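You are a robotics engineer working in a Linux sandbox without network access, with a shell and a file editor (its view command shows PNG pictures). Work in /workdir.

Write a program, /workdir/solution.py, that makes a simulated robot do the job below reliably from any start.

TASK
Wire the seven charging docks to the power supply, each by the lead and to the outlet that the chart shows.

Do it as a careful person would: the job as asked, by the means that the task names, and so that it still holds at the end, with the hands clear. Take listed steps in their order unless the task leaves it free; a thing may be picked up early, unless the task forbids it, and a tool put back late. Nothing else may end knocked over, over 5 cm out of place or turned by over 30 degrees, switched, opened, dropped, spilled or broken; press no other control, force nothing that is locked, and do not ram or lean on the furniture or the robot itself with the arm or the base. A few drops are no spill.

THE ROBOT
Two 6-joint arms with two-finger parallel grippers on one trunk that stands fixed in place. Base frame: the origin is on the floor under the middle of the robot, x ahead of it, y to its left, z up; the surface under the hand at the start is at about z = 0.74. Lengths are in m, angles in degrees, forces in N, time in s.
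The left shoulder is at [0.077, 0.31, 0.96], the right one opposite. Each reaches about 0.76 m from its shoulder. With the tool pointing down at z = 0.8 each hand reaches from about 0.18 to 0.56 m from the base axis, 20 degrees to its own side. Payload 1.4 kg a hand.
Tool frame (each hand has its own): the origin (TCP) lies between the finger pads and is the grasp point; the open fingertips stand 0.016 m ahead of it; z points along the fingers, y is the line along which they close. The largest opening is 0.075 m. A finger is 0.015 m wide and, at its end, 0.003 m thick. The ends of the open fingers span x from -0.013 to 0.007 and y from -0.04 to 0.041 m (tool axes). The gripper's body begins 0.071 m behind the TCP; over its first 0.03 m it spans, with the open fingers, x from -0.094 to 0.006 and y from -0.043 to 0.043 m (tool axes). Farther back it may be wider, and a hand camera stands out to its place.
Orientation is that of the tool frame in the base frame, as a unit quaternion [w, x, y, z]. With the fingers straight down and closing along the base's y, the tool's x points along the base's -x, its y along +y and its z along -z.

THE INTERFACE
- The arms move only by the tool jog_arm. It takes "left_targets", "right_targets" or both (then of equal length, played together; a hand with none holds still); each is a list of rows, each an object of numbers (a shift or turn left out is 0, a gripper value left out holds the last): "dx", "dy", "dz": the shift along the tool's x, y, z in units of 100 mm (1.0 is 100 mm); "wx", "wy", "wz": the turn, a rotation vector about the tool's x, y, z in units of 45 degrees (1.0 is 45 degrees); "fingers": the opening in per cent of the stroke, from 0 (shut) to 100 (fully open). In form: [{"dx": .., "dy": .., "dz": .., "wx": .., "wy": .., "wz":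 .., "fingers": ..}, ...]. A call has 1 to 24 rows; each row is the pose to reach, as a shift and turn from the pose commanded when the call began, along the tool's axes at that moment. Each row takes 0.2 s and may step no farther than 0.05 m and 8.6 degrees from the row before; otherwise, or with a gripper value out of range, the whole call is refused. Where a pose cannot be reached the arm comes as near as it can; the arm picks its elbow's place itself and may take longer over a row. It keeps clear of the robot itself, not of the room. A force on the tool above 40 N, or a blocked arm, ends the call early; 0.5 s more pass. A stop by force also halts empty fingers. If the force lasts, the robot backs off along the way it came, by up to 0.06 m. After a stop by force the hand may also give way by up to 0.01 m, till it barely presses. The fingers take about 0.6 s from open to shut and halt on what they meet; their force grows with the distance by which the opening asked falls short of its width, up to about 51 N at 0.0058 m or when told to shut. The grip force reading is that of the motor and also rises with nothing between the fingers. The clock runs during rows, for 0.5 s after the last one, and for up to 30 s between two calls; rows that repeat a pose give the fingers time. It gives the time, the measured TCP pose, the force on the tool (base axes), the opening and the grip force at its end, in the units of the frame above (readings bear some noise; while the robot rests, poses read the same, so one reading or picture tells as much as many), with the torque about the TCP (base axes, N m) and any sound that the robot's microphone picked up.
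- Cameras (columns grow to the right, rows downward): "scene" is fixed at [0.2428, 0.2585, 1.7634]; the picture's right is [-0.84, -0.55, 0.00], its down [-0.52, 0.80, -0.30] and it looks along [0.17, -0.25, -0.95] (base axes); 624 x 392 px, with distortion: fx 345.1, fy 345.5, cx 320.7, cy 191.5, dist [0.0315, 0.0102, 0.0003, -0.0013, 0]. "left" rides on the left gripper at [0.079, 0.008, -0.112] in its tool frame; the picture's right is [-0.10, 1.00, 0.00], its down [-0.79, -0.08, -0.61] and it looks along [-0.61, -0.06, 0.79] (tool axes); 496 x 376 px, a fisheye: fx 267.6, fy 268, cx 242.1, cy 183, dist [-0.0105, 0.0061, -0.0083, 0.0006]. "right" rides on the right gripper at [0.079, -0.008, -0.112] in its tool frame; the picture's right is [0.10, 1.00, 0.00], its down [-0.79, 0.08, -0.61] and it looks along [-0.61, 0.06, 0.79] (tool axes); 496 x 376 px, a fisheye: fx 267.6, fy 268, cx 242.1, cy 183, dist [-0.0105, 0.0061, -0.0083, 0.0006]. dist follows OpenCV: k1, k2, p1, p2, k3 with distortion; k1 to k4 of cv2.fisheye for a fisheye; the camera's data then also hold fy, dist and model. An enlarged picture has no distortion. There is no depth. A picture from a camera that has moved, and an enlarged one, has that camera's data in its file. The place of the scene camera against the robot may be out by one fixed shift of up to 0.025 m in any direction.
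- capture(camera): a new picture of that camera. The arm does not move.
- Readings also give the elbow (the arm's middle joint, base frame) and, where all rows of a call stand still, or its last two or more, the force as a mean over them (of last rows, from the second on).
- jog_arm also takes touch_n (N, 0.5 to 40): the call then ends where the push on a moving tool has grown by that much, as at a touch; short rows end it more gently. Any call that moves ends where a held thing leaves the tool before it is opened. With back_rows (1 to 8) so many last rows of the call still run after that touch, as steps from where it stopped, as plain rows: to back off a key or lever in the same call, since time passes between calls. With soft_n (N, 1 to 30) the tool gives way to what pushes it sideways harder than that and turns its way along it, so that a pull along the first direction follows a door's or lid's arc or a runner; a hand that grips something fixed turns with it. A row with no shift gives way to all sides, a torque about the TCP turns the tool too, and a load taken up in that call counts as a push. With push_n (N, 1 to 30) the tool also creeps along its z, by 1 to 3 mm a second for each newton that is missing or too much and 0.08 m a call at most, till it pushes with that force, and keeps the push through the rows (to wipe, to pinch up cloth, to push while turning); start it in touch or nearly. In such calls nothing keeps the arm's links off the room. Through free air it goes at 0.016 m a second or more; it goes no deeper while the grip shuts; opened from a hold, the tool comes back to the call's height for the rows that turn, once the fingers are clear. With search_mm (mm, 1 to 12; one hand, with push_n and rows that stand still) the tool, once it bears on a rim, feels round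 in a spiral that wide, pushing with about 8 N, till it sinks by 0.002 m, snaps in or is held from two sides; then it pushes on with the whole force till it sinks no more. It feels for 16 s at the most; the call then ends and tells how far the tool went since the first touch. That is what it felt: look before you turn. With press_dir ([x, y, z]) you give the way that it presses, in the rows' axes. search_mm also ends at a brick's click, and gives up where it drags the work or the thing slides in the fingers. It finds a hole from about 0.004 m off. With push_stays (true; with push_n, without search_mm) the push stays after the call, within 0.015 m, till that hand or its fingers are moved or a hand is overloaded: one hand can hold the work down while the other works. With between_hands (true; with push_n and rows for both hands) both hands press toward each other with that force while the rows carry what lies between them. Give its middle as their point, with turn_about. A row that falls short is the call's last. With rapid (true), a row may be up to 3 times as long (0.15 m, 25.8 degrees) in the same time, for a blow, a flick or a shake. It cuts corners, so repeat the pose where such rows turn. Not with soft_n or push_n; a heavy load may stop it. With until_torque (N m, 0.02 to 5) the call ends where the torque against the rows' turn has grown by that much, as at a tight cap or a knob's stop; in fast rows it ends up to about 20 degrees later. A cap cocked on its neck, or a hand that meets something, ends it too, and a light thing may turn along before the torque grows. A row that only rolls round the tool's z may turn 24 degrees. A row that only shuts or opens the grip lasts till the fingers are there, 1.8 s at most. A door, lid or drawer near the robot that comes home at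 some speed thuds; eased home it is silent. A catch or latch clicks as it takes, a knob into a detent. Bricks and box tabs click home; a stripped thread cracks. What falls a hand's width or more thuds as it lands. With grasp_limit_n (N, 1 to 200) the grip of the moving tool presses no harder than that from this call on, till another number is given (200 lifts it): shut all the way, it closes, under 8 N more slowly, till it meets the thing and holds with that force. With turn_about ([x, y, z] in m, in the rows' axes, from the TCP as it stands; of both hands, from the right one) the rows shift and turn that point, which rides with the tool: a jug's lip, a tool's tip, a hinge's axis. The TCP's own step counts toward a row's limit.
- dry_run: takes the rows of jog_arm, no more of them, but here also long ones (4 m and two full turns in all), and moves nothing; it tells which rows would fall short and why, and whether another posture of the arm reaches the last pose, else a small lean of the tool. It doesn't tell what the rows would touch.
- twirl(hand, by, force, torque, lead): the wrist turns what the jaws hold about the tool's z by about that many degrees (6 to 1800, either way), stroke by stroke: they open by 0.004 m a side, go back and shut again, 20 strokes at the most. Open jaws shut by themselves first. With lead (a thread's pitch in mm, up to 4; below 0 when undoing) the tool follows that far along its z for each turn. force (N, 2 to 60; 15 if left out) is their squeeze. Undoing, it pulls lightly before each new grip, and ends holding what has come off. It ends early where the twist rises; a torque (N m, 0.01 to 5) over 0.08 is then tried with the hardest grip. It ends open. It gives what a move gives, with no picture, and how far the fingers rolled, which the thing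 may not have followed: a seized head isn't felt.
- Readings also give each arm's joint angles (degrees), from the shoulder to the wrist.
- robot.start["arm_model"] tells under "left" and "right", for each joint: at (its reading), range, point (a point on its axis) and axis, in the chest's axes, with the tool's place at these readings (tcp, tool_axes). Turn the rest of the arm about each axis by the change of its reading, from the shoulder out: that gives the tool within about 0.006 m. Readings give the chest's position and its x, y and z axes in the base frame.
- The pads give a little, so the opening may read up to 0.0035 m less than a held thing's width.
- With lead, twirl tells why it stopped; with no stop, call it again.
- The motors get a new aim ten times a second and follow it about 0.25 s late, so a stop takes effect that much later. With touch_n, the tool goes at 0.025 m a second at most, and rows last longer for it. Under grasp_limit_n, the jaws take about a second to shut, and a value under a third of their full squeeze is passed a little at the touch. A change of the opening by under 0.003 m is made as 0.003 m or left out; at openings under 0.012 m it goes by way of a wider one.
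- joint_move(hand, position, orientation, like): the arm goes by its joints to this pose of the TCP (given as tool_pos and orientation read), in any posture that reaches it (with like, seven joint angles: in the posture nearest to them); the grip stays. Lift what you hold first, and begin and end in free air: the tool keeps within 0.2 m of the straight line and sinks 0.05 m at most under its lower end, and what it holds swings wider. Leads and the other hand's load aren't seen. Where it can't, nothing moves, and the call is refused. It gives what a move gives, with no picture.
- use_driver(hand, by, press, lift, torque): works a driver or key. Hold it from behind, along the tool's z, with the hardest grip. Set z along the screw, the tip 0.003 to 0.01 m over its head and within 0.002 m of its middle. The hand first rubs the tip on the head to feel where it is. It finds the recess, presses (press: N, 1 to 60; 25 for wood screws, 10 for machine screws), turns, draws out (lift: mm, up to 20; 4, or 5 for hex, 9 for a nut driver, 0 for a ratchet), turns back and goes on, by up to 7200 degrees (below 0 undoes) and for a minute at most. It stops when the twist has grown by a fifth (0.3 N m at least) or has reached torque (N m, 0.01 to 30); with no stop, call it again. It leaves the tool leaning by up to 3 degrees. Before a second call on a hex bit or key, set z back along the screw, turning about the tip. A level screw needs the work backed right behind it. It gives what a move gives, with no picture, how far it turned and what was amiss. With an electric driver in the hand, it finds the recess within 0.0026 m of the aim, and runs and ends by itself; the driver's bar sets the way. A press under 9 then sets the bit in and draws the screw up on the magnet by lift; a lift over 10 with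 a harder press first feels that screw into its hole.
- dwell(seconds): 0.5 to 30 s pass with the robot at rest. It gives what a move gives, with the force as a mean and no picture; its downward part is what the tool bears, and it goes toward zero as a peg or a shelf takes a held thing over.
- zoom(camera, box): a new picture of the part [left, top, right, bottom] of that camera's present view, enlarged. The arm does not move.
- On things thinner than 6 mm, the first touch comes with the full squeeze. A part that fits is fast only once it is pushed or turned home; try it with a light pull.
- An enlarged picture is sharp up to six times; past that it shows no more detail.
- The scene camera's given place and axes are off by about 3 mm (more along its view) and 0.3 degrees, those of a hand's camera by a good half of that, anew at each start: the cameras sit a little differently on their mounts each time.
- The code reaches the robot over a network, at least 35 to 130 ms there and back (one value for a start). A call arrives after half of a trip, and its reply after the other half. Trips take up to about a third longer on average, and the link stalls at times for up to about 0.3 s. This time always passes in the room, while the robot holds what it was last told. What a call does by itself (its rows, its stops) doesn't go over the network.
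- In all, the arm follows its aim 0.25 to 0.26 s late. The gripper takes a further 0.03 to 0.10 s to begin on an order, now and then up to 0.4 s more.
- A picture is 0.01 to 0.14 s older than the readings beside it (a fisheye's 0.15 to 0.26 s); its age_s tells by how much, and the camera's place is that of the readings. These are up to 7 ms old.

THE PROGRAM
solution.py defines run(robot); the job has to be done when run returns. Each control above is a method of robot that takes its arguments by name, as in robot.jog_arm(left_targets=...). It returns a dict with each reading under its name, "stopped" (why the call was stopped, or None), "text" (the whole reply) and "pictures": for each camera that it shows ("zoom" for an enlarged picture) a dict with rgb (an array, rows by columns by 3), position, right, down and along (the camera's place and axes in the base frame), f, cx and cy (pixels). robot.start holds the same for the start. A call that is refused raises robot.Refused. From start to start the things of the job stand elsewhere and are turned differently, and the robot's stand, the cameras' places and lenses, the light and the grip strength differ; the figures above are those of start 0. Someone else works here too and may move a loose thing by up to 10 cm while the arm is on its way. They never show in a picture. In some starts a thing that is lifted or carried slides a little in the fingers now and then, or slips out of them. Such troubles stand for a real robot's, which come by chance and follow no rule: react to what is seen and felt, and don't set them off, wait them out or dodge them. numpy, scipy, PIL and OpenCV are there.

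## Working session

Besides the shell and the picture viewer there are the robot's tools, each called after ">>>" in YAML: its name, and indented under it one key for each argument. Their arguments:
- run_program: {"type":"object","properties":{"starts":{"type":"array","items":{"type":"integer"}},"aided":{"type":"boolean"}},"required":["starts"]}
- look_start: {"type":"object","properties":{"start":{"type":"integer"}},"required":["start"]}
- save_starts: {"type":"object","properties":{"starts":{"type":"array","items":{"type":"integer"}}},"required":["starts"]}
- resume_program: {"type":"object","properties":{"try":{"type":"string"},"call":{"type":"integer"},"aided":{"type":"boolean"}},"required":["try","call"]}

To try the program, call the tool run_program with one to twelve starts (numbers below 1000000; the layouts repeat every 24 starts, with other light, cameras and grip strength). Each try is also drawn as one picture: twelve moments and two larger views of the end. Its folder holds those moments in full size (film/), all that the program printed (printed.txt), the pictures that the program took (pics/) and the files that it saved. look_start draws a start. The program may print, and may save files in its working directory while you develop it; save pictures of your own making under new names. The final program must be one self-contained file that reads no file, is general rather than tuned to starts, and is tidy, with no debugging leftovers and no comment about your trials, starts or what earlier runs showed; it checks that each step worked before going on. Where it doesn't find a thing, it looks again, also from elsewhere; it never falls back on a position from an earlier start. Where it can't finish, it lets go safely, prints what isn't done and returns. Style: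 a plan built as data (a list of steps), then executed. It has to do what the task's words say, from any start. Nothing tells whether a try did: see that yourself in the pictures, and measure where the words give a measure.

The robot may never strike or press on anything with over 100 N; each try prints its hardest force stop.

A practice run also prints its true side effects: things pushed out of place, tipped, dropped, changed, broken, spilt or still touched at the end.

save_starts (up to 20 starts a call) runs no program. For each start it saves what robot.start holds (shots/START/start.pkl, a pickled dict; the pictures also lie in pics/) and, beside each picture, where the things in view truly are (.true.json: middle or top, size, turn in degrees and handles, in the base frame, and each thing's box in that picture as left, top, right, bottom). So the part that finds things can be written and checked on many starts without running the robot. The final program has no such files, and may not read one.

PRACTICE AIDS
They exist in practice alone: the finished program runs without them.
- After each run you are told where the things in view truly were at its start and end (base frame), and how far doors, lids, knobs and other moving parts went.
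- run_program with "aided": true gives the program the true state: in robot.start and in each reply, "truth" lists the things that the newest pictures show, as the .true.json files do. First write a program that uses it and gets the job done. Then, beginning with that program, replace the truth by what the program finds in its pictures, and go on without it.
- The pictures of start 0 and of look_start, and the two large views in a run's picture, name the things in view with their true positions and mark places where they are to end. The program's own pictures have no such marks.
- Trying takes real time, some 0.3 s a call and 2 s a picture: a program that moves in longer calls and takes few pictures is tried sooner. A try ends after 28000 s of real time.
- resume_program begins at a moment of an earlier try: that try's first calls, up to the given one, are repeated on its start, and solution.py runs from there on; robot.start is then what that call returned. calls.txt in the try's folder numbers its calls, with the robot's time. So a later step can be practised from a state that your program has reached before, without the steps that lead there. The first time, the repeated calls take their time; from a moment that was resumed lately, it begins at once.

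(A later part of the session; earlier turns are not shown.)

View /workdir/runs/003_start0/pics/002_zoom.png

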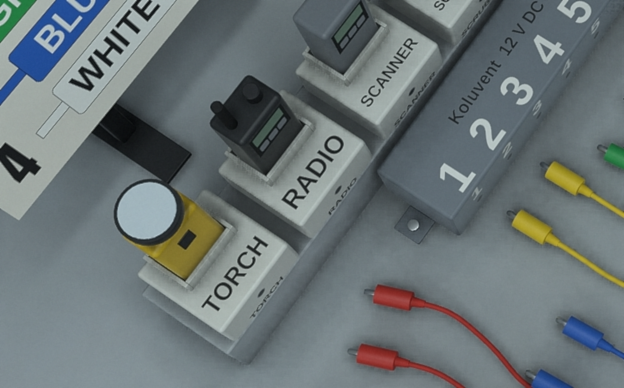

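View /workdir/runs/003_start0/pics/004_right.png

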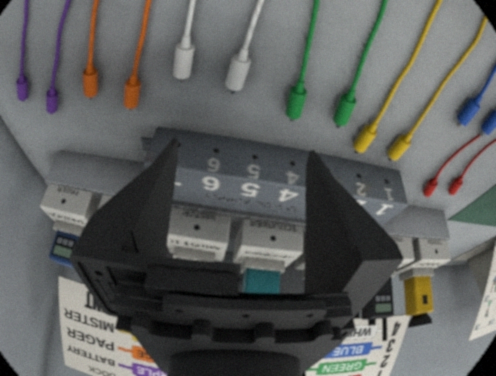

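View /workdir/runs/003_start0/pics/008_right.png

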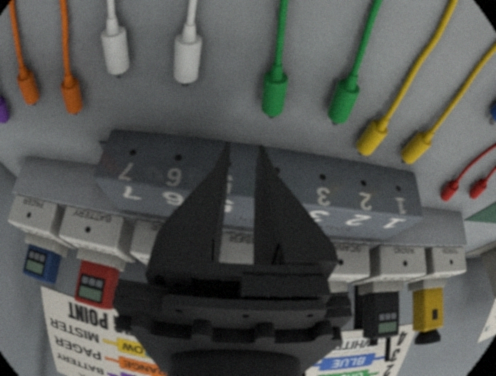

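View /workdir/runs/003_start0/pics/009_zoom.png

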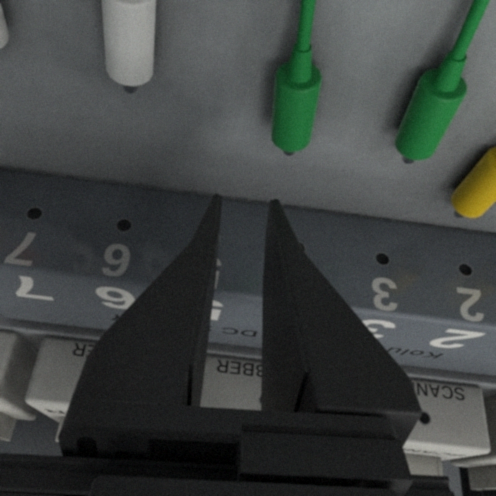

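View /workdir/runs/003_start0/film.png

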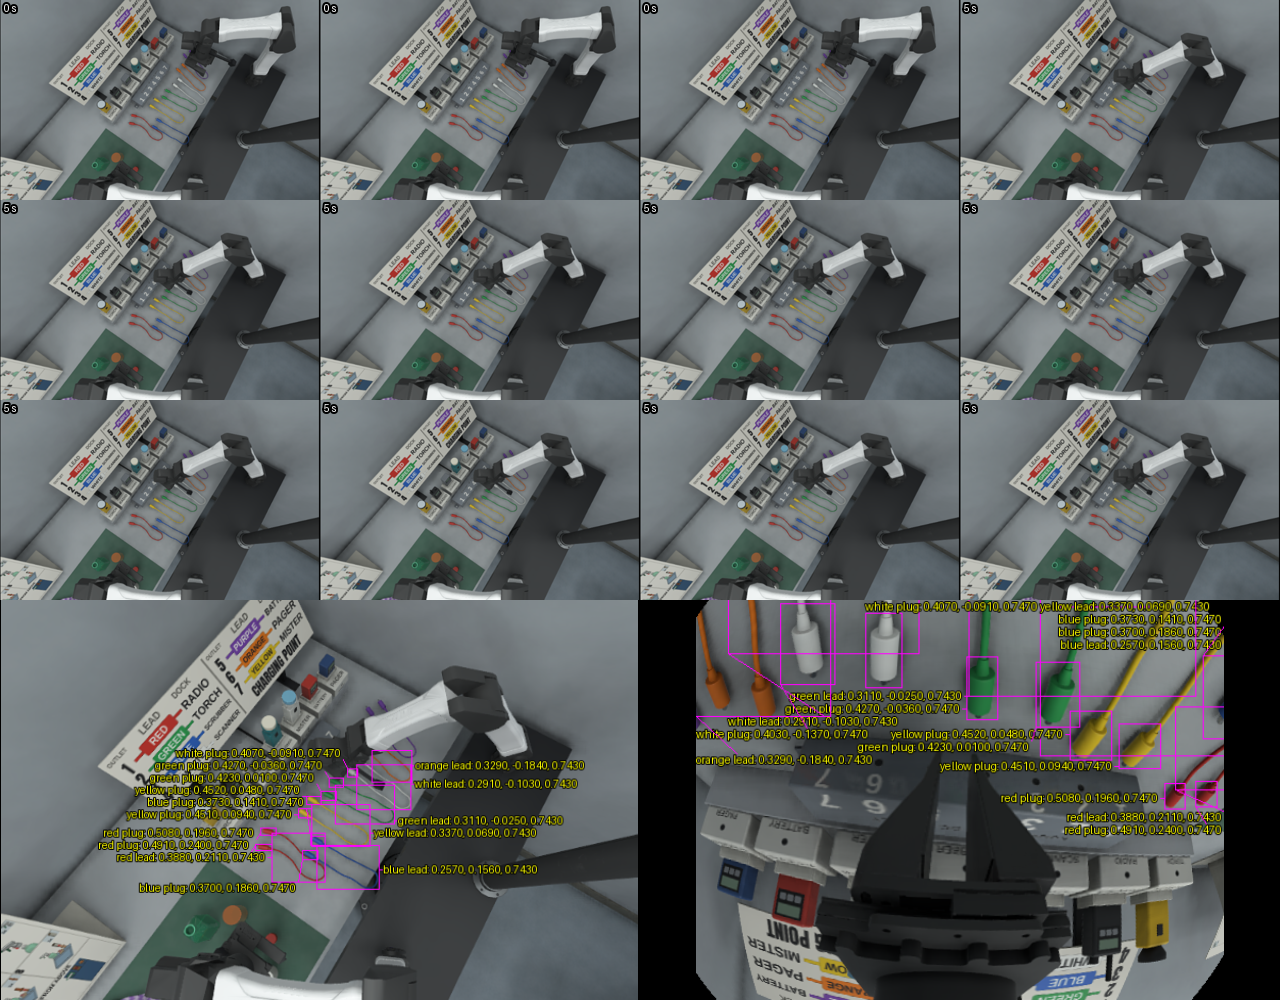

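```bash
cd /workdir/runs/003_start0/pics; for f in 001_zoom 002_zoom 004_right 005_zoom 008_right 009_zoom 010_zoom; do echo $f; cat $f.json; python3 -c "
import cv2; print(cv2.imread('$f.png').shape)"; done; python3 -c "
import pickle
l=pickle.load(open('../log.pkl','rb'))
for r in l[2:6]: print({k:(v if k not in('pictures','truth','text') else '..') for k,v in r.items()})
"
```

```text
001_zoom
{"position": [0.2428, 0.2585, 1.7634], "right": [-0.8354, -0.5496, 0.0], "down": [-0.5238, 0.7961, -0.3031], "along": [0.1666, -0.2532, -0.953], "f": 642.0, "cx": 405.4, "cy": 279.7, "age_s": 0.094}(388, 624, 3)
002_zoom
{"position": [0.2428, 0.2585, 1.7634], "right": [-0.8354, -0.5496, 0.0], "down": [-0.5238, 0.7961, -0.3031], "along": [0.1666, -0.2532, -0.953], "f": 1344.7, "cx": 624.6, "cy": 161.2, "age_s": 0.09}(388, 624, 3)
004_right
{"position": [0.2897, -0.0706, 0.9234], "right": [-0.1118, 0.9925, -0.0498], "down": [0.412, 0.0919, 0.9066], "along": [0.9043, 0.0809, -0.4191], "f": 267.6, "cx": 242.1, "cy": 183.0, "fy": 268.0, "dist": [-0.0105, 0.0061, -0.0083, 0.0006], "model": "fisheye", "age_s": 0.183}(376, 496, 3)
005_zoom
{"position": [0.2927, -0.0686, 0.9225], "right": [-0.1049, 0.9934, -0.0456], "down": [0.3947, 0.0837, 0.915], "along": [0.9128, 0.078, -0.4009], "f": 727.0, "cx": 238.7, "cy": 301.9, "age_s": 0.18}(496, 496, 3)
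008_right
{"position": [0.3091, -0.0442, 0.8696], "right": [-0.0968, 0.9935, -0.0593], "down": [0.4061, 0.0938, 0.909], "along": [0.9087, 0.0638, -0.4126], "f": 267.6, "cx": 242.1, "cy": 183.0, "fy": 268.0, "dist": [-0.0105, 0.0061, -0.0083, 0.0006], "model": "fisheye", "age_s": 0.182}(376, 496, 3)
009_zoom
{"position": [0.3114, -0.0425, 0.8701], "right": [-0.0951, 0.994, -0.0534], "down": [0.397, 0.087, 0.9136], "along": [0.9129, 0.0656, -0.4029], "f": 462.4, "cx": 241.1, "cy": 265.2, "age_s": 0.189}(496, 496, 3)
010_zoom
{"position": [0.3117, -0.0423, 0.8701], "right": [-0.0945, 0.9941, -0.0525], "down": [0.3955, 0.0859, 0.9144], "along": [0.9136, 0.0656, -0.4013], "f": 1563.4, "cx": 251.3, "cy": 376.2, "age_s": 0.196}(496, 496, 3)
{'stopped': None, 'text': '..', 'time_s': 1.4, 'left_tool_pos': [0.2692, 0.4485, 0.9959], 'left_orientation': [-0.009, -0.005, 1.0, 0.003], 'left_wrist_force': [0.3, 0.1, 0.4], 'left_wrist_torque': [-0.01, 0.01, -0.01], 'left_width': 0.075, 'left_finger_force': 0.2, 'left_joint angles': [-30.1, 5.4, 0.0, 95.4, 79.8, 90.7, -29.5], 'left_elbow': [0.0989, 0.3231, 1.2229], 'right_tool_pos': [0.4011, -0.0667, 0.8587], 'right_orientation': [0.215, -0.02, 0.976, -0.007], 'right_wrist_force': [0.3, 0.3, 0.8], 'right_wrist_torque': [-0.04, 0.1, 0.06], 'right_width': 0.075, 'right_finger_force': 0.1, 'right_joint angles': [37.1, 25.5, 0.0, 101.8, 32.5, 104.9, 32.1], 'right_elbow': [0.167, -0.2191, 1.1979], 'chest position': [-0.0001, 0.0001, 0.9601], 'chest axes': [[1.0, 0.0, 0.0], [0.0, 1.0, 0.0], [0.0, 0.0, 1.0]], 'truth': '..', 'pictures': '..'}
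{'stopped': None, 'text': '..', 'taken': '', 'truth': '..', 'pictures': '..'}
{'stopped': None, 'text': '..', '2.72 times; it has an f, cx and cy of its own': '', 'truth': '..', 'pictures': '..'}
{'stopped': None, 'text': '..', 'time_s': 3.3, 'left_tool_pos': [0.2693, 0.4483, 0.9959], 'left_orientation': [-0.009, -0.005, 1.0, 0.003], 'left_wrist_force': [0.4, 0.1, 0.0], 'left_mean force': [0.29, 0.05, 0.08], 'left_wrist_torque': [-0.01, 0.03, 0.02], 'left_width': 0.075, 'left_finger_force': 0.1, 'left_joint angles': [-30.0, 5.4, 0.0, 95.5, 79.8, 90.7, -29.5], 'left_elbow': [0.099, 0.3219, 1.2227], 'right_tool_pos': [0.4192, -0.0582, 0.8641], 'right_orientation': [0.256, -0.005, 0.967, 0.005], 'right_wrist_force': [0.2, -0.4, 0.9], 'right_mean force': [0.31, -0.26, 1.48], 'right_wrist_torque': [-0.01, 0.04, 0.07], 'right_width': 0.0151, 'right_finger_force': 0.1, 'right_joint angles': [37.3, 25.5, 0.0, 101.8, 27.8, 106.9, 32.9], 'right_elbow': [0.1657, -0.219, 1.198], "right joints allow a turn about the tool's z of": [80.0, -160.0], 'chest position': [-0.0001, 0.0, 0.9601], 'chest axes': [[1.0, 0.0, 0.0], [0.0, 1.0, 0.0], [0.0, 0.0, 1.0]], 'truth': '..', 'pictures': '..'}
```

View /workdir/runs/003_start0/pics/005_zoom.png

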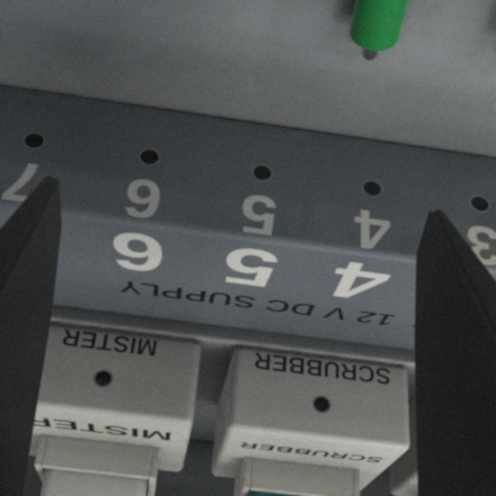

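View /workdir/runs/003_start0/pics/010_zoom.png

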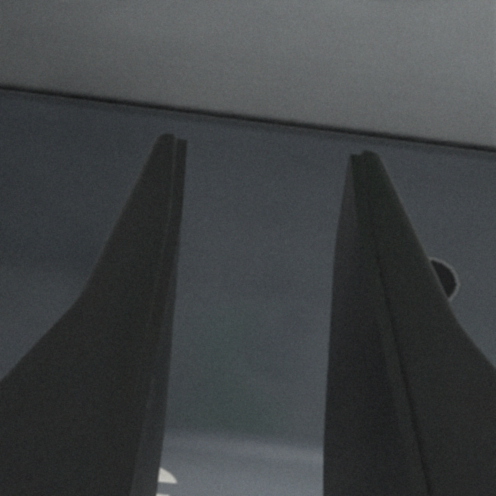

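```bash
cd /workdir; mkdir -p dev; cat > dev/lib0.py <<'EOF'
import numpy as np, os, time, pickle
from scipy.spatial.transform import Rotation as Rot

def tool_R(tilt, yaw, roll=0):
    R0 = np.diag([-1., 1., -1.])
    return Rot.from_euler('z', yaw, degrees=True).as_matrix() @ Rot.from_euler('x', roll, degrees=True).as_matrix() @ Rot.from_euler('y', -tilt, degrees=True).as_matrix() @ R0
def quat(R):
    x, y, z, w = Rot.from_matrix(R).as_quat()
    return [float(w), float(x), float(y), float(z)]
def mat(q):
    return Rot.from_quat([q[1], q[2], q[3], q[0]]).as_matrix()
class Rec:
    def __init__(s, robot):
        s.r = robot; s.log = [('start', {}, robot.start)]; s.start = robot.start; s.Refused = robot.Refused
    def __getattr__(s, n):
        def f(**k):
            r = getattr(s.r, n)(**k)
            s.log.append((n, k, r))
            return r
        return f
    def save(s):
        pickle.dump(s.log, open('log.pkl', 'wb'))
EOF
cat > solution.py <<'EOF'
import sys; sys.path.insert(0,'/workdir/dev')
from lib0 import *
def run(robot):
    robot = Rec(robot)
    def go(h, p, t, y):
        robot.joint_move(hand=h, position=p, orientation=quat(tool_R(t, y)))
        r = robot.jog_arm(**{h+'_targets': [dict()]*2})
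        print(p, t, y, r[h+'_tool_pos'], r[h+'_orientation'], r[h+'_joint angles'], r['stopped'])
    go('left', [0.28, 0.42, 1.0], 0, 0)
    for p, t, y in [([0.40,-0.25,0.86],30,0),([0.40,-0.15,0.86],30,0),([0.40,-0.05,0.86],30,0),([0.40,0.05,0.86],30,10),([0.42,0.12,0.86],30,25),
                    ([0.42,0.05,0.84],45,10),([0.42,-0.08,0.84],45,0),([0.42,-0.22,0.84],45,0),([0.42,-0.22,0.90],20,25),([0.42,-0.1,0.90],20,-15),([0.46,-0.05,0.95],30,0)]:
        go('right', p, t, y)
        robot.capture(camera='right')
        robot.zoom(camera='right', box=[110, 40, 370, 300])
    go('right', [0.35,-0.1,0.88], 0, 0)
    robot.capture(camera='scene')
    robot.save()
EOF
```

```text
(no output)
```

>>> run_program:
  starts: [16]

```text
start 16: the program ran to its end; ended at 30 s after 49 calls; force stops 0; side effects: none; picture: runs/004_start16/film.png
truly, at the start (base frame, m): red lead middle [0.399, 0.104, 0.744]; red plug middle [0.505, 0.149, 0.747], turned 102.0 degrees; red plug middle [0.515, 0.104, 0.747], turned 102.0 degrees; blue lead middle [0.274, 0.101, 0.743]; blue plug middle [0.39, 0.087, 0.747], turned 72.0 degrees; blue plug middle [0.376, 0.045, 0.747], turned 74.0 degrees; yellow lead middle [0.327, 0.012, 0.743]; yellow plug middle [0.443, 0.027, 0.747], turned 88.0 degrees; yellow plug middle [0.44, -0.018, 0.747], turned 86.0 degrees; green lead middle [0.313, -0.165, 0.743]; green plug middle [0.41, -0.1, 0.747], turned 113.0 degrees; green plug middle [0.428, -0.142, 0.747], turned 113.0 degrees; white lead middle [0.267, -0.24, 0.743]; white plug middle [0.373, -0.189, 0.747], turned 105.0 degrees; white plug middle [0.384, -0.233, 0.747], turned 105.0 degrees; orange lead middle [0.265, -0.334, 0.743]
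truly, at the end (base frame, m): red lead middle [0.399, 0.104, 0.744]; red plug middle [0.505, 0.149, 0.747], turned 102.0 degrees; red plug middle [0.515, 0.104, 0.747], turned 102.0 degrees; blue lead middle [0.274, 0.101, 0.743]; blue plug middle [0.39, 0.087, 0.747], turned 72.0 degrees; blue plug middle [0.376, 0.045, 0.747], turned 74.0 degrees; yellow lead middle [0.327, 0.012, 0.743]; yellow plug middle [0.443, 0.027, 0.747], turned 88.0 degrees; yellow plug middle [0.44, -0.018, 0.747], turned 86.0 degrees; green lead middle [0.313, -0.165, 0.743]; green plug middle [0.41, -0.1, 0.747], turned 113.0 degrees; green plug middle [0.428, -0.142, 0.747], turned 113.0 degrees; white lead middle [0.267, -0.24, 0.743]; white plug middle [0.373, -0.189, 0.747], turned 105.0 degrees; white plug middle [0.384, -0.233, 0.747], turned 105.0 degrees; orange lead middle [0.265, -0.334, 0.743]
[0.28, 0.42, 1.0] 0 0 [0.285, 0.422, 0.9991] [0.0, -0.003, 1.0, 0.004] [-24.2, 4.9, 0.0, 95.1, 79.7, 90.4, -23.8] None
[0.4, -0.25, 0.86] 30 0 [0.4023, -0.2499, 0.8655] [0.26, -0.004, 0.965, 0.005] [9.3, 5.6, 0.0, 128.4, 16.0, 94.0, 7.8] None
[0.4, -0.15, 0.86] 30 0 [0.3976, -0.1492, 0.8605] [0.26, -0.006, 0.966, 0.007] [26.9, 12.0, 0.0, 121.7, 18.5, 102.2, 23.2] None
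[0.4, -0.05, 0.86] 30 0 [0.3973, -0.0485, 0.8625] [0.259, -0.006, 0.966, 0.01] [40.3, 23.3, 0.0, 105.5, 26.7, 107.9, 35.7] None
[0.4, 0.05, 0.86] 30 10 [0.3994, 0.0507, 0.8653] [0.263, -0.08, 0.961, 0.029] [49.2, 36.5, 0.0, 84.5, 33.9, 108.4, 35.6] None
[0.42, 0.12, 0.86] 30 25 [0.4225, 0.1181, 0.8678] [0.261, -0.2, 0.943, 0.058] [51.3, 50.7, 0.0, 59.6, 41.4, 103.4, 23.9] None
[0.42, 0.05, 0.84] 45 10 [0.4156, 0.0516, 0.8292] [0.368, -0.094, 0.925, 0.027] [50.9, 36.6, 0.0, 98.5, 9.4, 116.6, 30.6] None
[0.42, -0.08, 0.84] 45 0 [0.4199, -0.0815, 0.8341] [0.375, 0.002, 0.927, -0.009] [38.8, 21.5, 0.0, 122.2, -0.1, 116.7, 30.1] None
[0.42, -0.22, 0.84] 45 0 [0.4194, -0.221, 0.8351] [0.374, 0.004, 0.928, -0.005] [16.3, 9.0, 0.0, 140.5, -12.0, 101.9, 12.2] None
[0.42, -0.22, 0.9] 20 25 [0.4184, -0.2195, 0.9006] [0.173, -0.211, 0.961, 0.034] [12.3, 14.2, 0.0, 106.7, 39.1, 86.2, -11.8] None
[0.42, -0.1, 0.9] 20 -15 [0.4172, -0.0983, 0.9017] [0.172, 0.123, 0.977, -0.014] [30.7, 25.1, 0.0, 91.1, 48.8, 103.3, 43.3] None
[0.46, -0.05, 0.95] 30 0 [0.4568, -0.0496, 0.9549] [0.259, 0.004, 0.966, 0.01] [35.1, 28.4, 0.0, 76.5, 49.3, 105.9, 31.9] None
[0.35, -0.1, 0.88] 0 0 [0.3539, -0.0981, 0.883] [0.011, 0.003, 1.0, -0.001] [31.1, 28.5, 0.0, 90.9, 59.6, 90.7, 31.4] None
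```

```bash
cd /workdir; cat > dev/mont.py <<'EOF'
import sys,cv2,numpy as np,glob
def mont(files,out,cols=4,rot=True,scale=1.0):
    ims=[]
    for f in files:
        im=cv2.imread(f) if isinstance(f,str) else f
        if rot and im.shape[1]==496: im=im[::-1,::-1].copy()
        if scale!=1: im=cv2.resize(im,None,fx=scale,fy=scale,interpolation=cv2.INTER_AREA)
        if isinstance(f,str): cv2.putText(im,f.split('/')[-1][:-4],(5,15),0,0.5,(0,255,255),1)
        ims.append(im)
    h=max(i.shape[0] for i in ims); w=max(i.shape[1] for i in ims)
    cols=min(cols,len(ims)); rows=(len(ims)+cols-1)//cols
    o=np.zeros((rows*h,cols*w,3),np.uint8)
    for k,i in enumerate(ims): o[k//cols*h:k//cols*h+i.shape[0],k%cols*w:k%cols*w+i.shape[1]]=i
    cv2.imwrite(out,o)
if __name__=='__main__':
    mont(sys.argv[3:],sys.argv[1],int(sys.argv[2]))
EOF
python3 dev/mont.py v/a.png 4 runs/004_start16/pics/*zoom.png; ls runs/004_start16/pics
```

```text
000_left.json
000_left.png
000_right.json
000_right.png
000_scene.json
000_scene.png
005_right.json
005_right.png
006_zoom.json
006_zoom.png
010_right.json
010_right.png
011_zoom.json
011_zoom.png
014_right.json
014_right.png
015_zoom.json
015_zoom.png
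019_right.json
019_right.png
020_zoom.json
020_zoom.png
023_right.json
023_right.png
024_zoom.json
024_zoom.png
027_right.json
027_right.png
028_zoom.json
028_zoom.png
032_right.json
032_right.png
033_zoom.json
033_zoom.png
036_right.json
036_right.png
037_zoom.json
037_zoom.png
041_right.json
041_right.png
042_zoom.json
042_zoom.png
045_right.json
045_right.png
046_zoom.json
046_zoom.png
049_right.json
049_right.png
050_zoom.json
050_zoom.png
054_scene.json
054_scene.png
```

View /workdir/v/a.png

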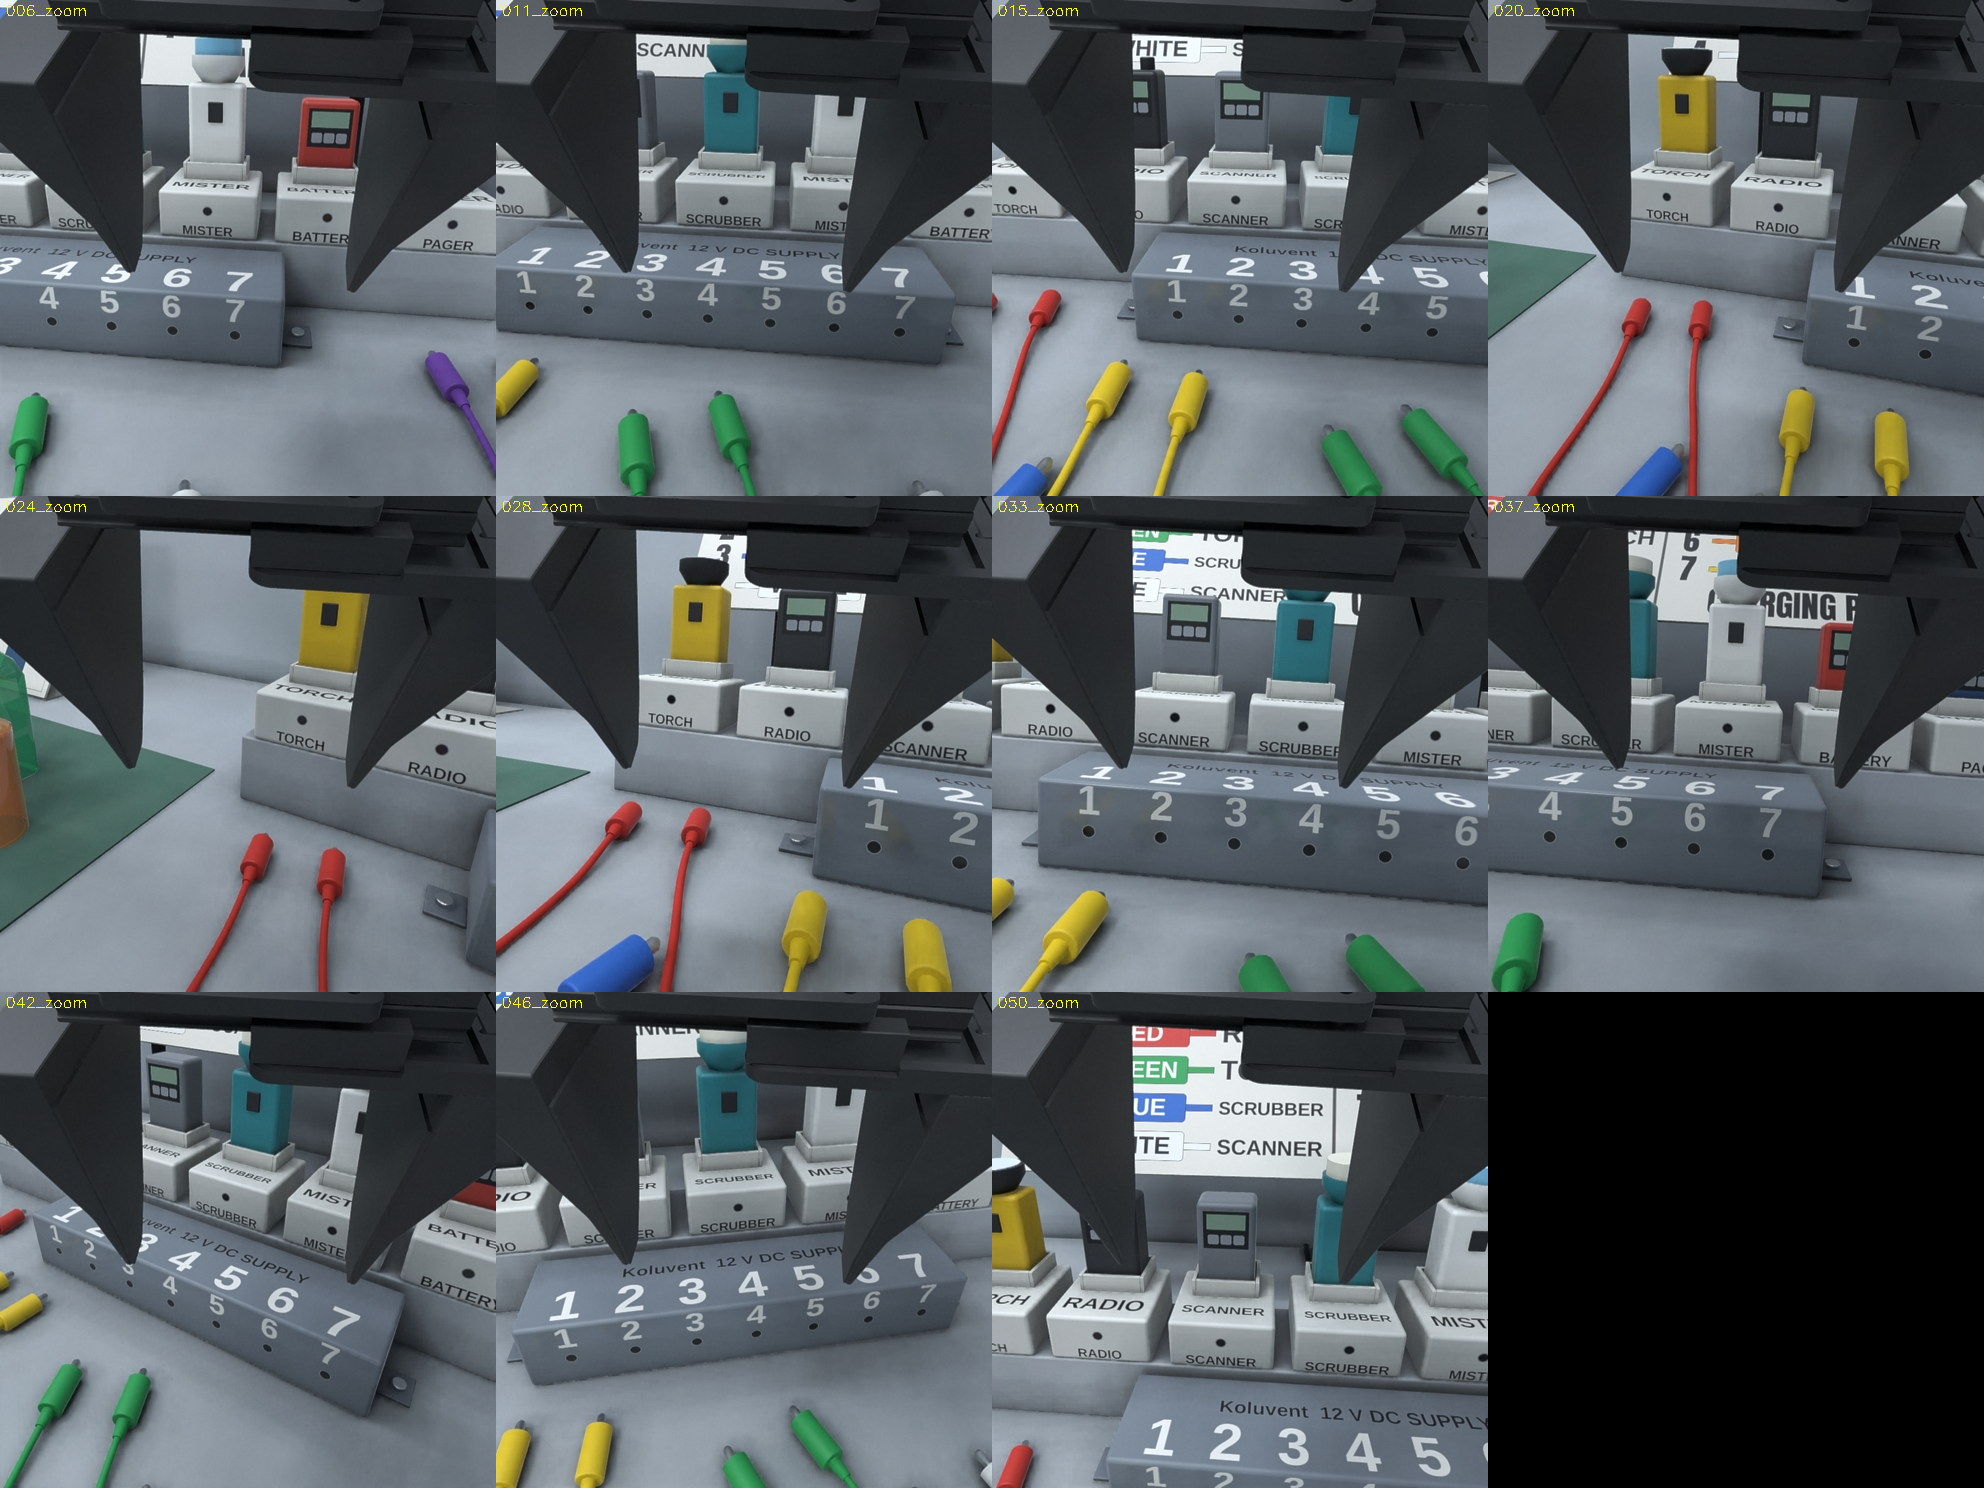

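View /workdir/runs/004_start16/pics/049_scene.png

```text
The path /workdir/runs/004_start16/pics/049_scene.png does not exist. Please provide a valid path.
```

```bash
cd /workdir; cat > dev/holes0.py <<'EOF'
import cv2,numpy as np
from scipy import ndimage as ndi
def find_holes(rgb, rmin=2.0, rmax=16):
    g=np.log(cv2.GaussianBlur(rgb.astype(np.float32).mean(2),(0,0),0.7)+4)
    sig=[rmin/1.414*1.25**k for k in range(int(np.log(rmax/rmin)/np.log(1.25))+2)]
    st=[]
    for s in sig:
        b=cv2.GaussianBlur(g,(0,0),s)
        xx=cv2.Sobel(b,cv2.CV_32F,2,0,ksize=3)/4; yy=cv2.Sobel(b,cv2.CV_32F,0,2,ksize=3)/4; xy=cv2.Sobel(b,cv2.CV_32F,1,1,ksize=3)/4
        st.append(s*s*((xx+yy)/2-np.sqrt((xx-yy)**2/4+xy**2)))
    st=np.array(st)
    pk=(st==ndi.maximum_filter(st,size=(3,5,5)))&(st>0.08)
    out=[]
    A=np.linspace(0,2*np.pi,32,endpoint=False)
    for k,v,u in zip(*np.nonzero(pk)):
        r=sig[k]*1.414; c=np.array([u,v],float)
        if min(u,v,g.shape[1]-1-u,g.shape[0]-1-v)<1.6*r: continue
        rr=np.linspace(0,1.9*r,39)
        P=ndi.map_coordinates(g,[c[1]+np.outer(np.sin(A),rr),c[0]+np.outer(np.cos(A),rr)],order=1,mode='nearest')
        D=np.gradient(P,axis=1); D[:,:8]=0; D[:,-2:]=0
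        j=D.argmax(1); i=np.arange(32); j=np.clip(j,1,37)
        den=D[i,j-1]-2*D[i,j]+D[i,j+1]; e=(j+np.clip(0.5*(D[i,j-1]-D[i,j+1])/np.minimum(den,-1e-9),-1,1))*rr[1]
        pts=np.c_[c[0]+e*np.cos(A),c[1]+e*np.sin(A)].astype(np.float32)
        (x,y),(a,b),an=cv2.fitEllipse(pts)
        if not np.isfinite(x+y+a+b) or min(a,b)<1: continue
        t=np.radians(an); q=(pts-[x,y])@np.array([[np.cos(t),-np.sin(t)],[np.sin(t),np.cos(t)]])
        res=np.sqrt(np.mean((np.hypot(q[:,0]/a*2,q[:,1]/b*2)-1)**2))
        con=(P[:,28:].max(1)-P[:,:4].mean()).min()
        if res<0.07 and con>0.2 and min(a,b)/max(a,b)>0.45: out.append((x,y,max(a,b)/2,min(a,b)/2,res,con))
    return np.array(out).reshape(-1,6)
def cam(p):
    return np.array(p['position'],float), np.array([p['right'],p['down'],p['along']],float).T
EOF
cat > dev/t1.py <<'EOF'
import sys; sys.path.insert(0,'/workdir/dev')
from holes0 import *; from mont import mont; import pickle
from scipy.optimize import least_squares
from scipy.spatial.transform import Rotation as Rot
log=pickle.load(open('runs/004_start16/log.pkl','rb'))
Z=[r['pictures']['zoom'] for n,k,r in log if n=='zoom']
obs=[]
for k,p in enumerate(Z):
    H=find_holes(p['rgb']); c,R=cam(p)
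    for h in H:
        d=R@[(h[0]-p['cx'])/p['f'],(h[1]-p['cy'])/p['f'],1]
        a=c+d*(0.52-c[0])/d[0]; b=c+d*(0.585-c[0])/d[0]
        print(k,h.round(2),a.round(3),b.round(3))
EOF
python3 dev/t1.py
```

```text
0 [3.8393e+02 1.6949e+02 4.5700e+00 3.6100e+00 4.0000e-02 8.7000e-01] [ 0.52  -0.149  0.73 ] [ 0.585 -0.119  0.678]
0 [4.4351e+02 1.7400e+02 4.3300e+00 3.3400e+00 3.0000e-02 8.3000e-01] [ 0.52  -0.103  0.729] [ 0.585 -0.061  0.677]
0 [3.1910e+02 2.1468e+02 5.3400e+00 2.9200e+00 7.0000e-02 2.8000e-01] [ 0.52  -0.198  0.773] [ 0.585 -0.181  0.733]
0 [2.8806e+02 2.8408e+02 3.7000e+00 3.4900e+00 5.0000e-02 1.2900e+00] [ 0.52  -0.219  0.826] [ 0.585 -0.208  0.8  ]
0 [2.6066e+02 1.6014e+02 4.6800e+00 3.6800e+00 6.0000e-02 7.9000e-01] [ 0.52  -0.24   0.732] [ 0.585 -0.234  0.681]
0 [3.2303e+02 1.6493e+02 4.5800e+00 3.5400e+00 4.0000e-02 8.2000e-01] [ 0.52  -0.194  0.731] [ 0.585 -0.177  0.68 ]
0 [4.2890e+01 2.7074e+02 4.5200e+00 3.7100e+00 5.0000e-02 1.2900e+00] [ 0.52  -0.369  0.829] [ 0.585 -0.398  0.804]
0 [1.6811e+02 2.7756e+02 4.2500e+00 3.8400e+00 6.0000e-02 1.2500e+00] [ 0.52  -0.294  0.827] [ 0.585 -0.303  0.802]
1 [1.5512e+02 1.8871e+02 3.5100e+00 3.4200e+00 6.0000e-02 5.4000e-01] [ 0.52  -0.21   0.755] [ 0.585 -0.223  0.713]
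1 [4.9080e+02 3.0539e+02 3.7400e+00 2.9800e+00 6.0000e-02 5.8000e-01] [0.52  0.021 0.823] [0.585 0.068 0.799]
1 [2.8365e+02 1.7695e+02 4.5100e+00 3.5500e+00 4.0000e-02 8.4000e-01] [ 0.52  -0.12   0.736] [ 0.585 -0.11   0.688]
1 [3.4429e+02 1.8129e+02 4.4900e+00 3.5100e+00 6.0000e-02 8.7000e-01] [ 0.52  -0.076  0.734] [ 0.585 -0.053  0.687]
1 [4.0347e+02 1.8568e+02 4.2200e+00 3.2400e+00 5.0000e-02 1.2100e+00] [ 0.52  -0.031  0.733] [0.585 0.003 0.685]
1 [4.6137e+02 1.8983e+02 4.2100e+00 3.0700e+00 6.0000e-02 1.1500e+00] [0.52  0.014 0.732] [0.585 0.06  0.684]
1 [1.4823e+02 2.8904e+02 4.2300e+00 3.5800e+00 4.0000e-02 3.9000e-01] [ 0.52  -0.205  0.829] [ 0.585 -0.216  0.805]
1 [2.6775e+02 2.9488e+02 3.9200e+00 3.5100e+00 6.0000e-02 1.2300e+00] [ 0.52  -0.13   0.827] [ 0.585 -0.122  0.803]
1 [9.1720e+01 1.6306e+02 5.0200e+00 3.6100e+00 4.0000e-02 8.6000e-01] [ 0.52  -0.255  0.739] [ 0.585 -0.28   0.692]
1 [1.5742e+02 1.6776e+02 4.8000e+00 3.7900e+00 5.0000e-02 9.1000e-01] [ 0.52  -0.21   0.738] [ 0.585 -0.223  0.691]
1 [2.2125e+02 1.7238e+02 4.5300e+00 3.8200e+00 5.0000e-02 8.2000e-01] [ 0.52  -0.166  0.737] [ 0.585 -0.167  0.689]
1 [2.2200e+01 2.8301e+02 4.6000e+00 3.5400e+00 4.0000e-02 1.3500e+00] [ 0.52 -0.28  0.83] [ 0.585 -0.311  0.808]
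2 [2.4883e+02 1.7641e+02 4.4900e+00 3.7400e+00 5.0000e-02 8.2000e-01] [ 0.52  -0.044  0.74 ] [ 0.585 -0.04   0.693]
2 [3.0989e+02 1.8061e+02 4.5200e+00 3.6800e+00 6.0000e-02 8.0000e-01] [0.52  0.    0.739] [0.585 0.016 0.691]
2 [2.5170e+02 2.9546e+02 3.8800e+00 3.6600e+00 5.0000e-02 1.2600e+00] [ 0.52  -0.039  0.83 ] [ 0.585 -0.034  0.807]
2 [5.5340e+01 1.6302e+02 5.1100e+00 3.6000e+00 3.0000e-02 8.4000e-01] [ 0.52  -0.178  0.743] [ 0.585 -0.209  0.697]
2 [1.2154e+02 1.6764e+02 4.8500e+00 3.8300e+00 5.0000e-02 8.6000e-01] [ 0.52  -0.134  0.742] [ 0.585 -0.153  0.695]
2 [1.8600e+02 1.7204e+02 4.6000e+00 3.6100e+00 3.0000e-02 8.7000e-01] [ 0.52  -0.089  0.741] [ 0.585 -0.097  0.694]
3 [2.0515e+02 2.8785e+02 3.8700e+00 3.5400e+00 6.0000e-02 1.3900e+00] [0.52  0.049 0.832] [0.585 0.057 0.809]
3 [3.1676e+02 2.9846e+02 3.5400e+00 3.0000e+00 7.0000e-02 1.4200e+00] [0.52  0.124 0.831] [0.585 0.151 0.807]
3 [5.8090e+01 1.4131e+02 5.5800e+00 4.0200e+00 4.0000e-02 8.7000e-01] [ 0.52  -0.054  0.745] [ 0.585 -0.073  0.698]
3 [1.2942e+02 1.5281e+02 5.0800e+00 3.9000e+00 4.0000e-02 8.7000e-01] [ 0.52  -0.009  0.743] [ 0.585 -0.017  0.696]
4 [1.9344e+02 2.7140e+02 4.3400e+00 3.8700e+00 3.0000e-02 1.2200e+00] [0.52  0.131 0.835] [0.585 0.154 0.808]
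4 [5.3790e+01 2.4185e+02 5.7100e+00 4.6000e+00 3.0000e-02 1.3200e+00] [0.52  0.058 0.837] [0.585 0.058 0.81 ]
5 [3.2005e+02 2.9200e+02 3.5500e+00 3.3700e+00 4.0000e-02 1.8900e+00] [0.52  0.122 0.821] [0.585 0.151 0.811]
5 [6.4010e+01 2.6522e+02 5.1600e+00 4.3800e+00 4.0000e-02 1.3500e+00] [ 0.52  -0.025  0.824] [ 0.585 -0.037  0.815]
5 [2.0228e+02 2.7968e+02 4.0800e+00 3.9600e+00 5.0000e-02 1.7400e+00] [0.52  0.049 0.822] [0.585 0.057 0.813]
5 [3.1720e+01 1.2892e+02 7.0600e+00 5.6700e+00 2.0000e-02 7.4000e-01] [ 0.52  -0.052  0.752] [ 0.585 -0.071  0.723]
5 [1.1751e+02 1.4420e+02 6.2300e+00 5.3400e+00 2.0000e-02 9.3000e-01] [ 0.52  -0.007  0.751] [ 0.585 -0.014  0.722]
5 [2.8791e+02 4.2022e+02 2.6540e+01 1.4090e+01 6.0000e-02 1.0400e+00] [0.52  0.107 0.898] [0.585 0.132 0.909]
6 [2.1230e+01 1.5566e+02 4.8600e+00 4.3500e+00 5.0000e-02 5.0000e-01] [ 0.52  -0.217  0.766] [ 0.585 -0.252  0.74 ]
6 [3.1256e+02 2.7402e+02 4.0100e+00 3.5900e+00 4.0000e-02 1.8000e+00] [ 0.52  -0.042  0.819] [ 0.585 -0.03   0.808]
6 [4.3688e+02 2.8272e+02 3.9000e+00 3.5300e+00 5.0000e-02 1.8600e+00] [0.52  0.032 0.818] [0.585 0.065 0.806]
6 [1.7839e+02 1.4133e+02 5.7200e+00 5.0400e+00 3.0000e-02 1.0300e+00] [ 0.52  -0.128  0.747] [ 0.585 -0.139  0.716]
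6 [2.5315e+02 1.4761e+02 5.5600e+00 5.0600e+00 2.0000e-02 9.3000e-01] [ 0.52  -0.083  0.746] [ 0.585 -0.082  0.715]
6 [3.2670e+02 1.5382e+02 5.4100e+00 4.9600e+00 4.0000e-02 1.0500e+00] [ 0.52  -0.038  0.745] [ 0.585 -0.025  0.713]
6 [3.9882e+02 1.6023e+02 5.4300e+00 4.8800e+00 3.0000e-02 1.0000e+00] [0.52  0.006 0.744] [0.585 0.032 0.712]
6 [5.1950e+01 2.5564e+02 4.5400e+00 4.0700e+00 4.0000e-02 1.4300e+00] [ 0.52  -0.19   0.823] [ 0.585 -0.219  0.812]
6 [1.8430e+02 2.6501e+02 4.2100e+00 4.1400e+00 6.0000e-02 1.5400e+00] [ 0.52  -0.116  0.821] [ 0.585 -0.124  0.81 ]
6 [2.4600e+01 1.2814e+02 6.0100e+00 5.4000e+00 2.0000e-02 6.4000e-01] [ 0.52  -0.217  0.749] [ 0.585 -0.253  0.719]
6 [1.0220e+02 1.3475e+02 5.7800e+00 5.2200e+00 3.0000e-02 9.4000e-01] [ 0.52  -0.173  0.748] [ 0.585 -0.196  0.717]
7 [2.8844e+02 1.6967e+02 4.8100e+00 3.9500e+00 4.0000e-02 5.4000e-01] [ 0.52  -0.2    0.758] [ 0.585 -0.192  0.73 ]
7 [2.1572e+02 1.3668e+02 5.5400e+00 5.0700e+00 3.0000e-02 1.0700e+00] [ 0.52  -0.245  0.742] [ 0.585 -0.25   0.709]
7 [2.8977e+02 1.4286e+02 5.4800e+00 5.2100e+00 3.0000e-02 9.0000e-01] [ 0.52  -0.2    0.741] [ 0.585 -0.193  0.708]
7 [3.6243e+02 1.4872e+02 5.2500e+00 4.9500e+00 3.0000e-02 1.0800e+00] [ 0.52  -0.155  0.74 ] [ 0.585 -0.135  0.707]
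7 [4.3387e+02 1.5465e+02 5.4700e+00 4.8800e+00 3.0000e-02 8.9000e-01] [ 0.52  -0.111  0.74 ] [ 0.585 -0.078  0.706]
7 [2.5597e+02 2.6329e+02 4.2700e+00 3.9500e+00 5.0000e-02 1.5400e+00] [ 0.52  -0.215  0.817] [ 0.585 -0.212  0.805]
8 [2.2798e+02 1.3920e+02 4.3100e+00 2.5900e+00 7.0000e-02 8.1000e-01] [ 0.52  -0.192  0.717] [ 0.585 -0.166  0.633]
8 [1.6340e+02 2.5688e+02 4.1900e+00 3.1700e+00 5.0000e-02 1.5500e+00] [ 0.52  -0.225  0.841] [ 0.585 -0.209  0.797]
8 [1.7049e+02 1.1249e+02 4.9600e+00 2.8700e+00 7.0000e-02 8.2000e-01] [ 0.52  -0.239  0.718] [ 0.585 -0.228  0.635]
8 [2.1516e+02 1.8403e+02 5.3200e+00 4.2200e+00 5.0000e-02 4.6000e-01] [ 0.52  -0.198  0.768] [ 0.585 -0.174  0.7  ]
8 [2.7020e+01 2.1367e+02 5.7500e+00 3.9900e+00 4.0000e-02 1.2000e+00] [ 0.52  -0.298  0.842] [ 0.585 -0.306  0.798]
9 [3.5608e+02 1.3769e+02 4.4000e+00 2.9400e+00 5.0000e-02 8.4000e-01] [ 0.52  -0.041  0.724] [ 0.585 -0.03   0.647]
9 [2.9448e+02 1.4586e+02 4.2000e+00 2.7000e+00 5.0000e-02 8.4000e-01] [ 0.52  -0.087  0.726] [ 0.585 -0.089  0.649]
9 [2.3524e+02 1.5354e+02 4.2500e+00 2.7800e+00 6.0000e-02 8.8000e-01] [ 0.52  -0.133  0.727] [ 0.585 -0.149  0.65 ]
9 [1.7801e+02 1.6100e+02 3.7700e+00 2.4900e+00 4.0000e-02 9.5000e-01] [ 0.52  -0.179  0.728] [ 0.585 -0.209  0.652]
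9 [1.2302e+02 1.6808e+02 3.7800e+00 2.4500e+00 5.0000e-02 8.3000e-01] [ 0.52  -0.225  0.729] [ 0.585 -0.268  0.654]
9 [7.0000e+01 1.7509e+02 3.8400e+00 2.3500e+00 5.0000e-02 7.9000e-01] [ 0.52  -0.27   0.731] [ 0.585 -0.328  0.655]
9 [2.5331e+02 2.7988e+02 3.8100e+00 3.1700e+00 5.0000e-02 1.4300e+00] [ 0.52  -0.117  0.843] [ 0.585 -0.128  0.802]
9 [4.2003e+02 1.2949e+02 4.5900e+00 3.0600e+00 3.0000e-02 7.8000e-01] [0.52  0.005 0.723] [0.585 0.03  0.645]
10 [2.6665e+02 1.4455e+02 4.1300e+00 3.0700e+00 5.0000e-02 1.4900e+00] [ 0.52  -0.041  0.853] [ 0.585 -0.034  0.798]
10 [3.8999e+02 1.5148e+02 4.1200e+00 2.9700e+00 7.0000e-02 1.3400e+00] [0.52  0.032 0.85 ] [0.585 0.063 0.795]
10 [1.3827e+02 1.3739e+02 4.2700e+00 3.1000e+00 5.0000e-02 1.6100e+00] [ 0.52  -0.112  0.855] [ 0.585 -0.13   0.801]
```

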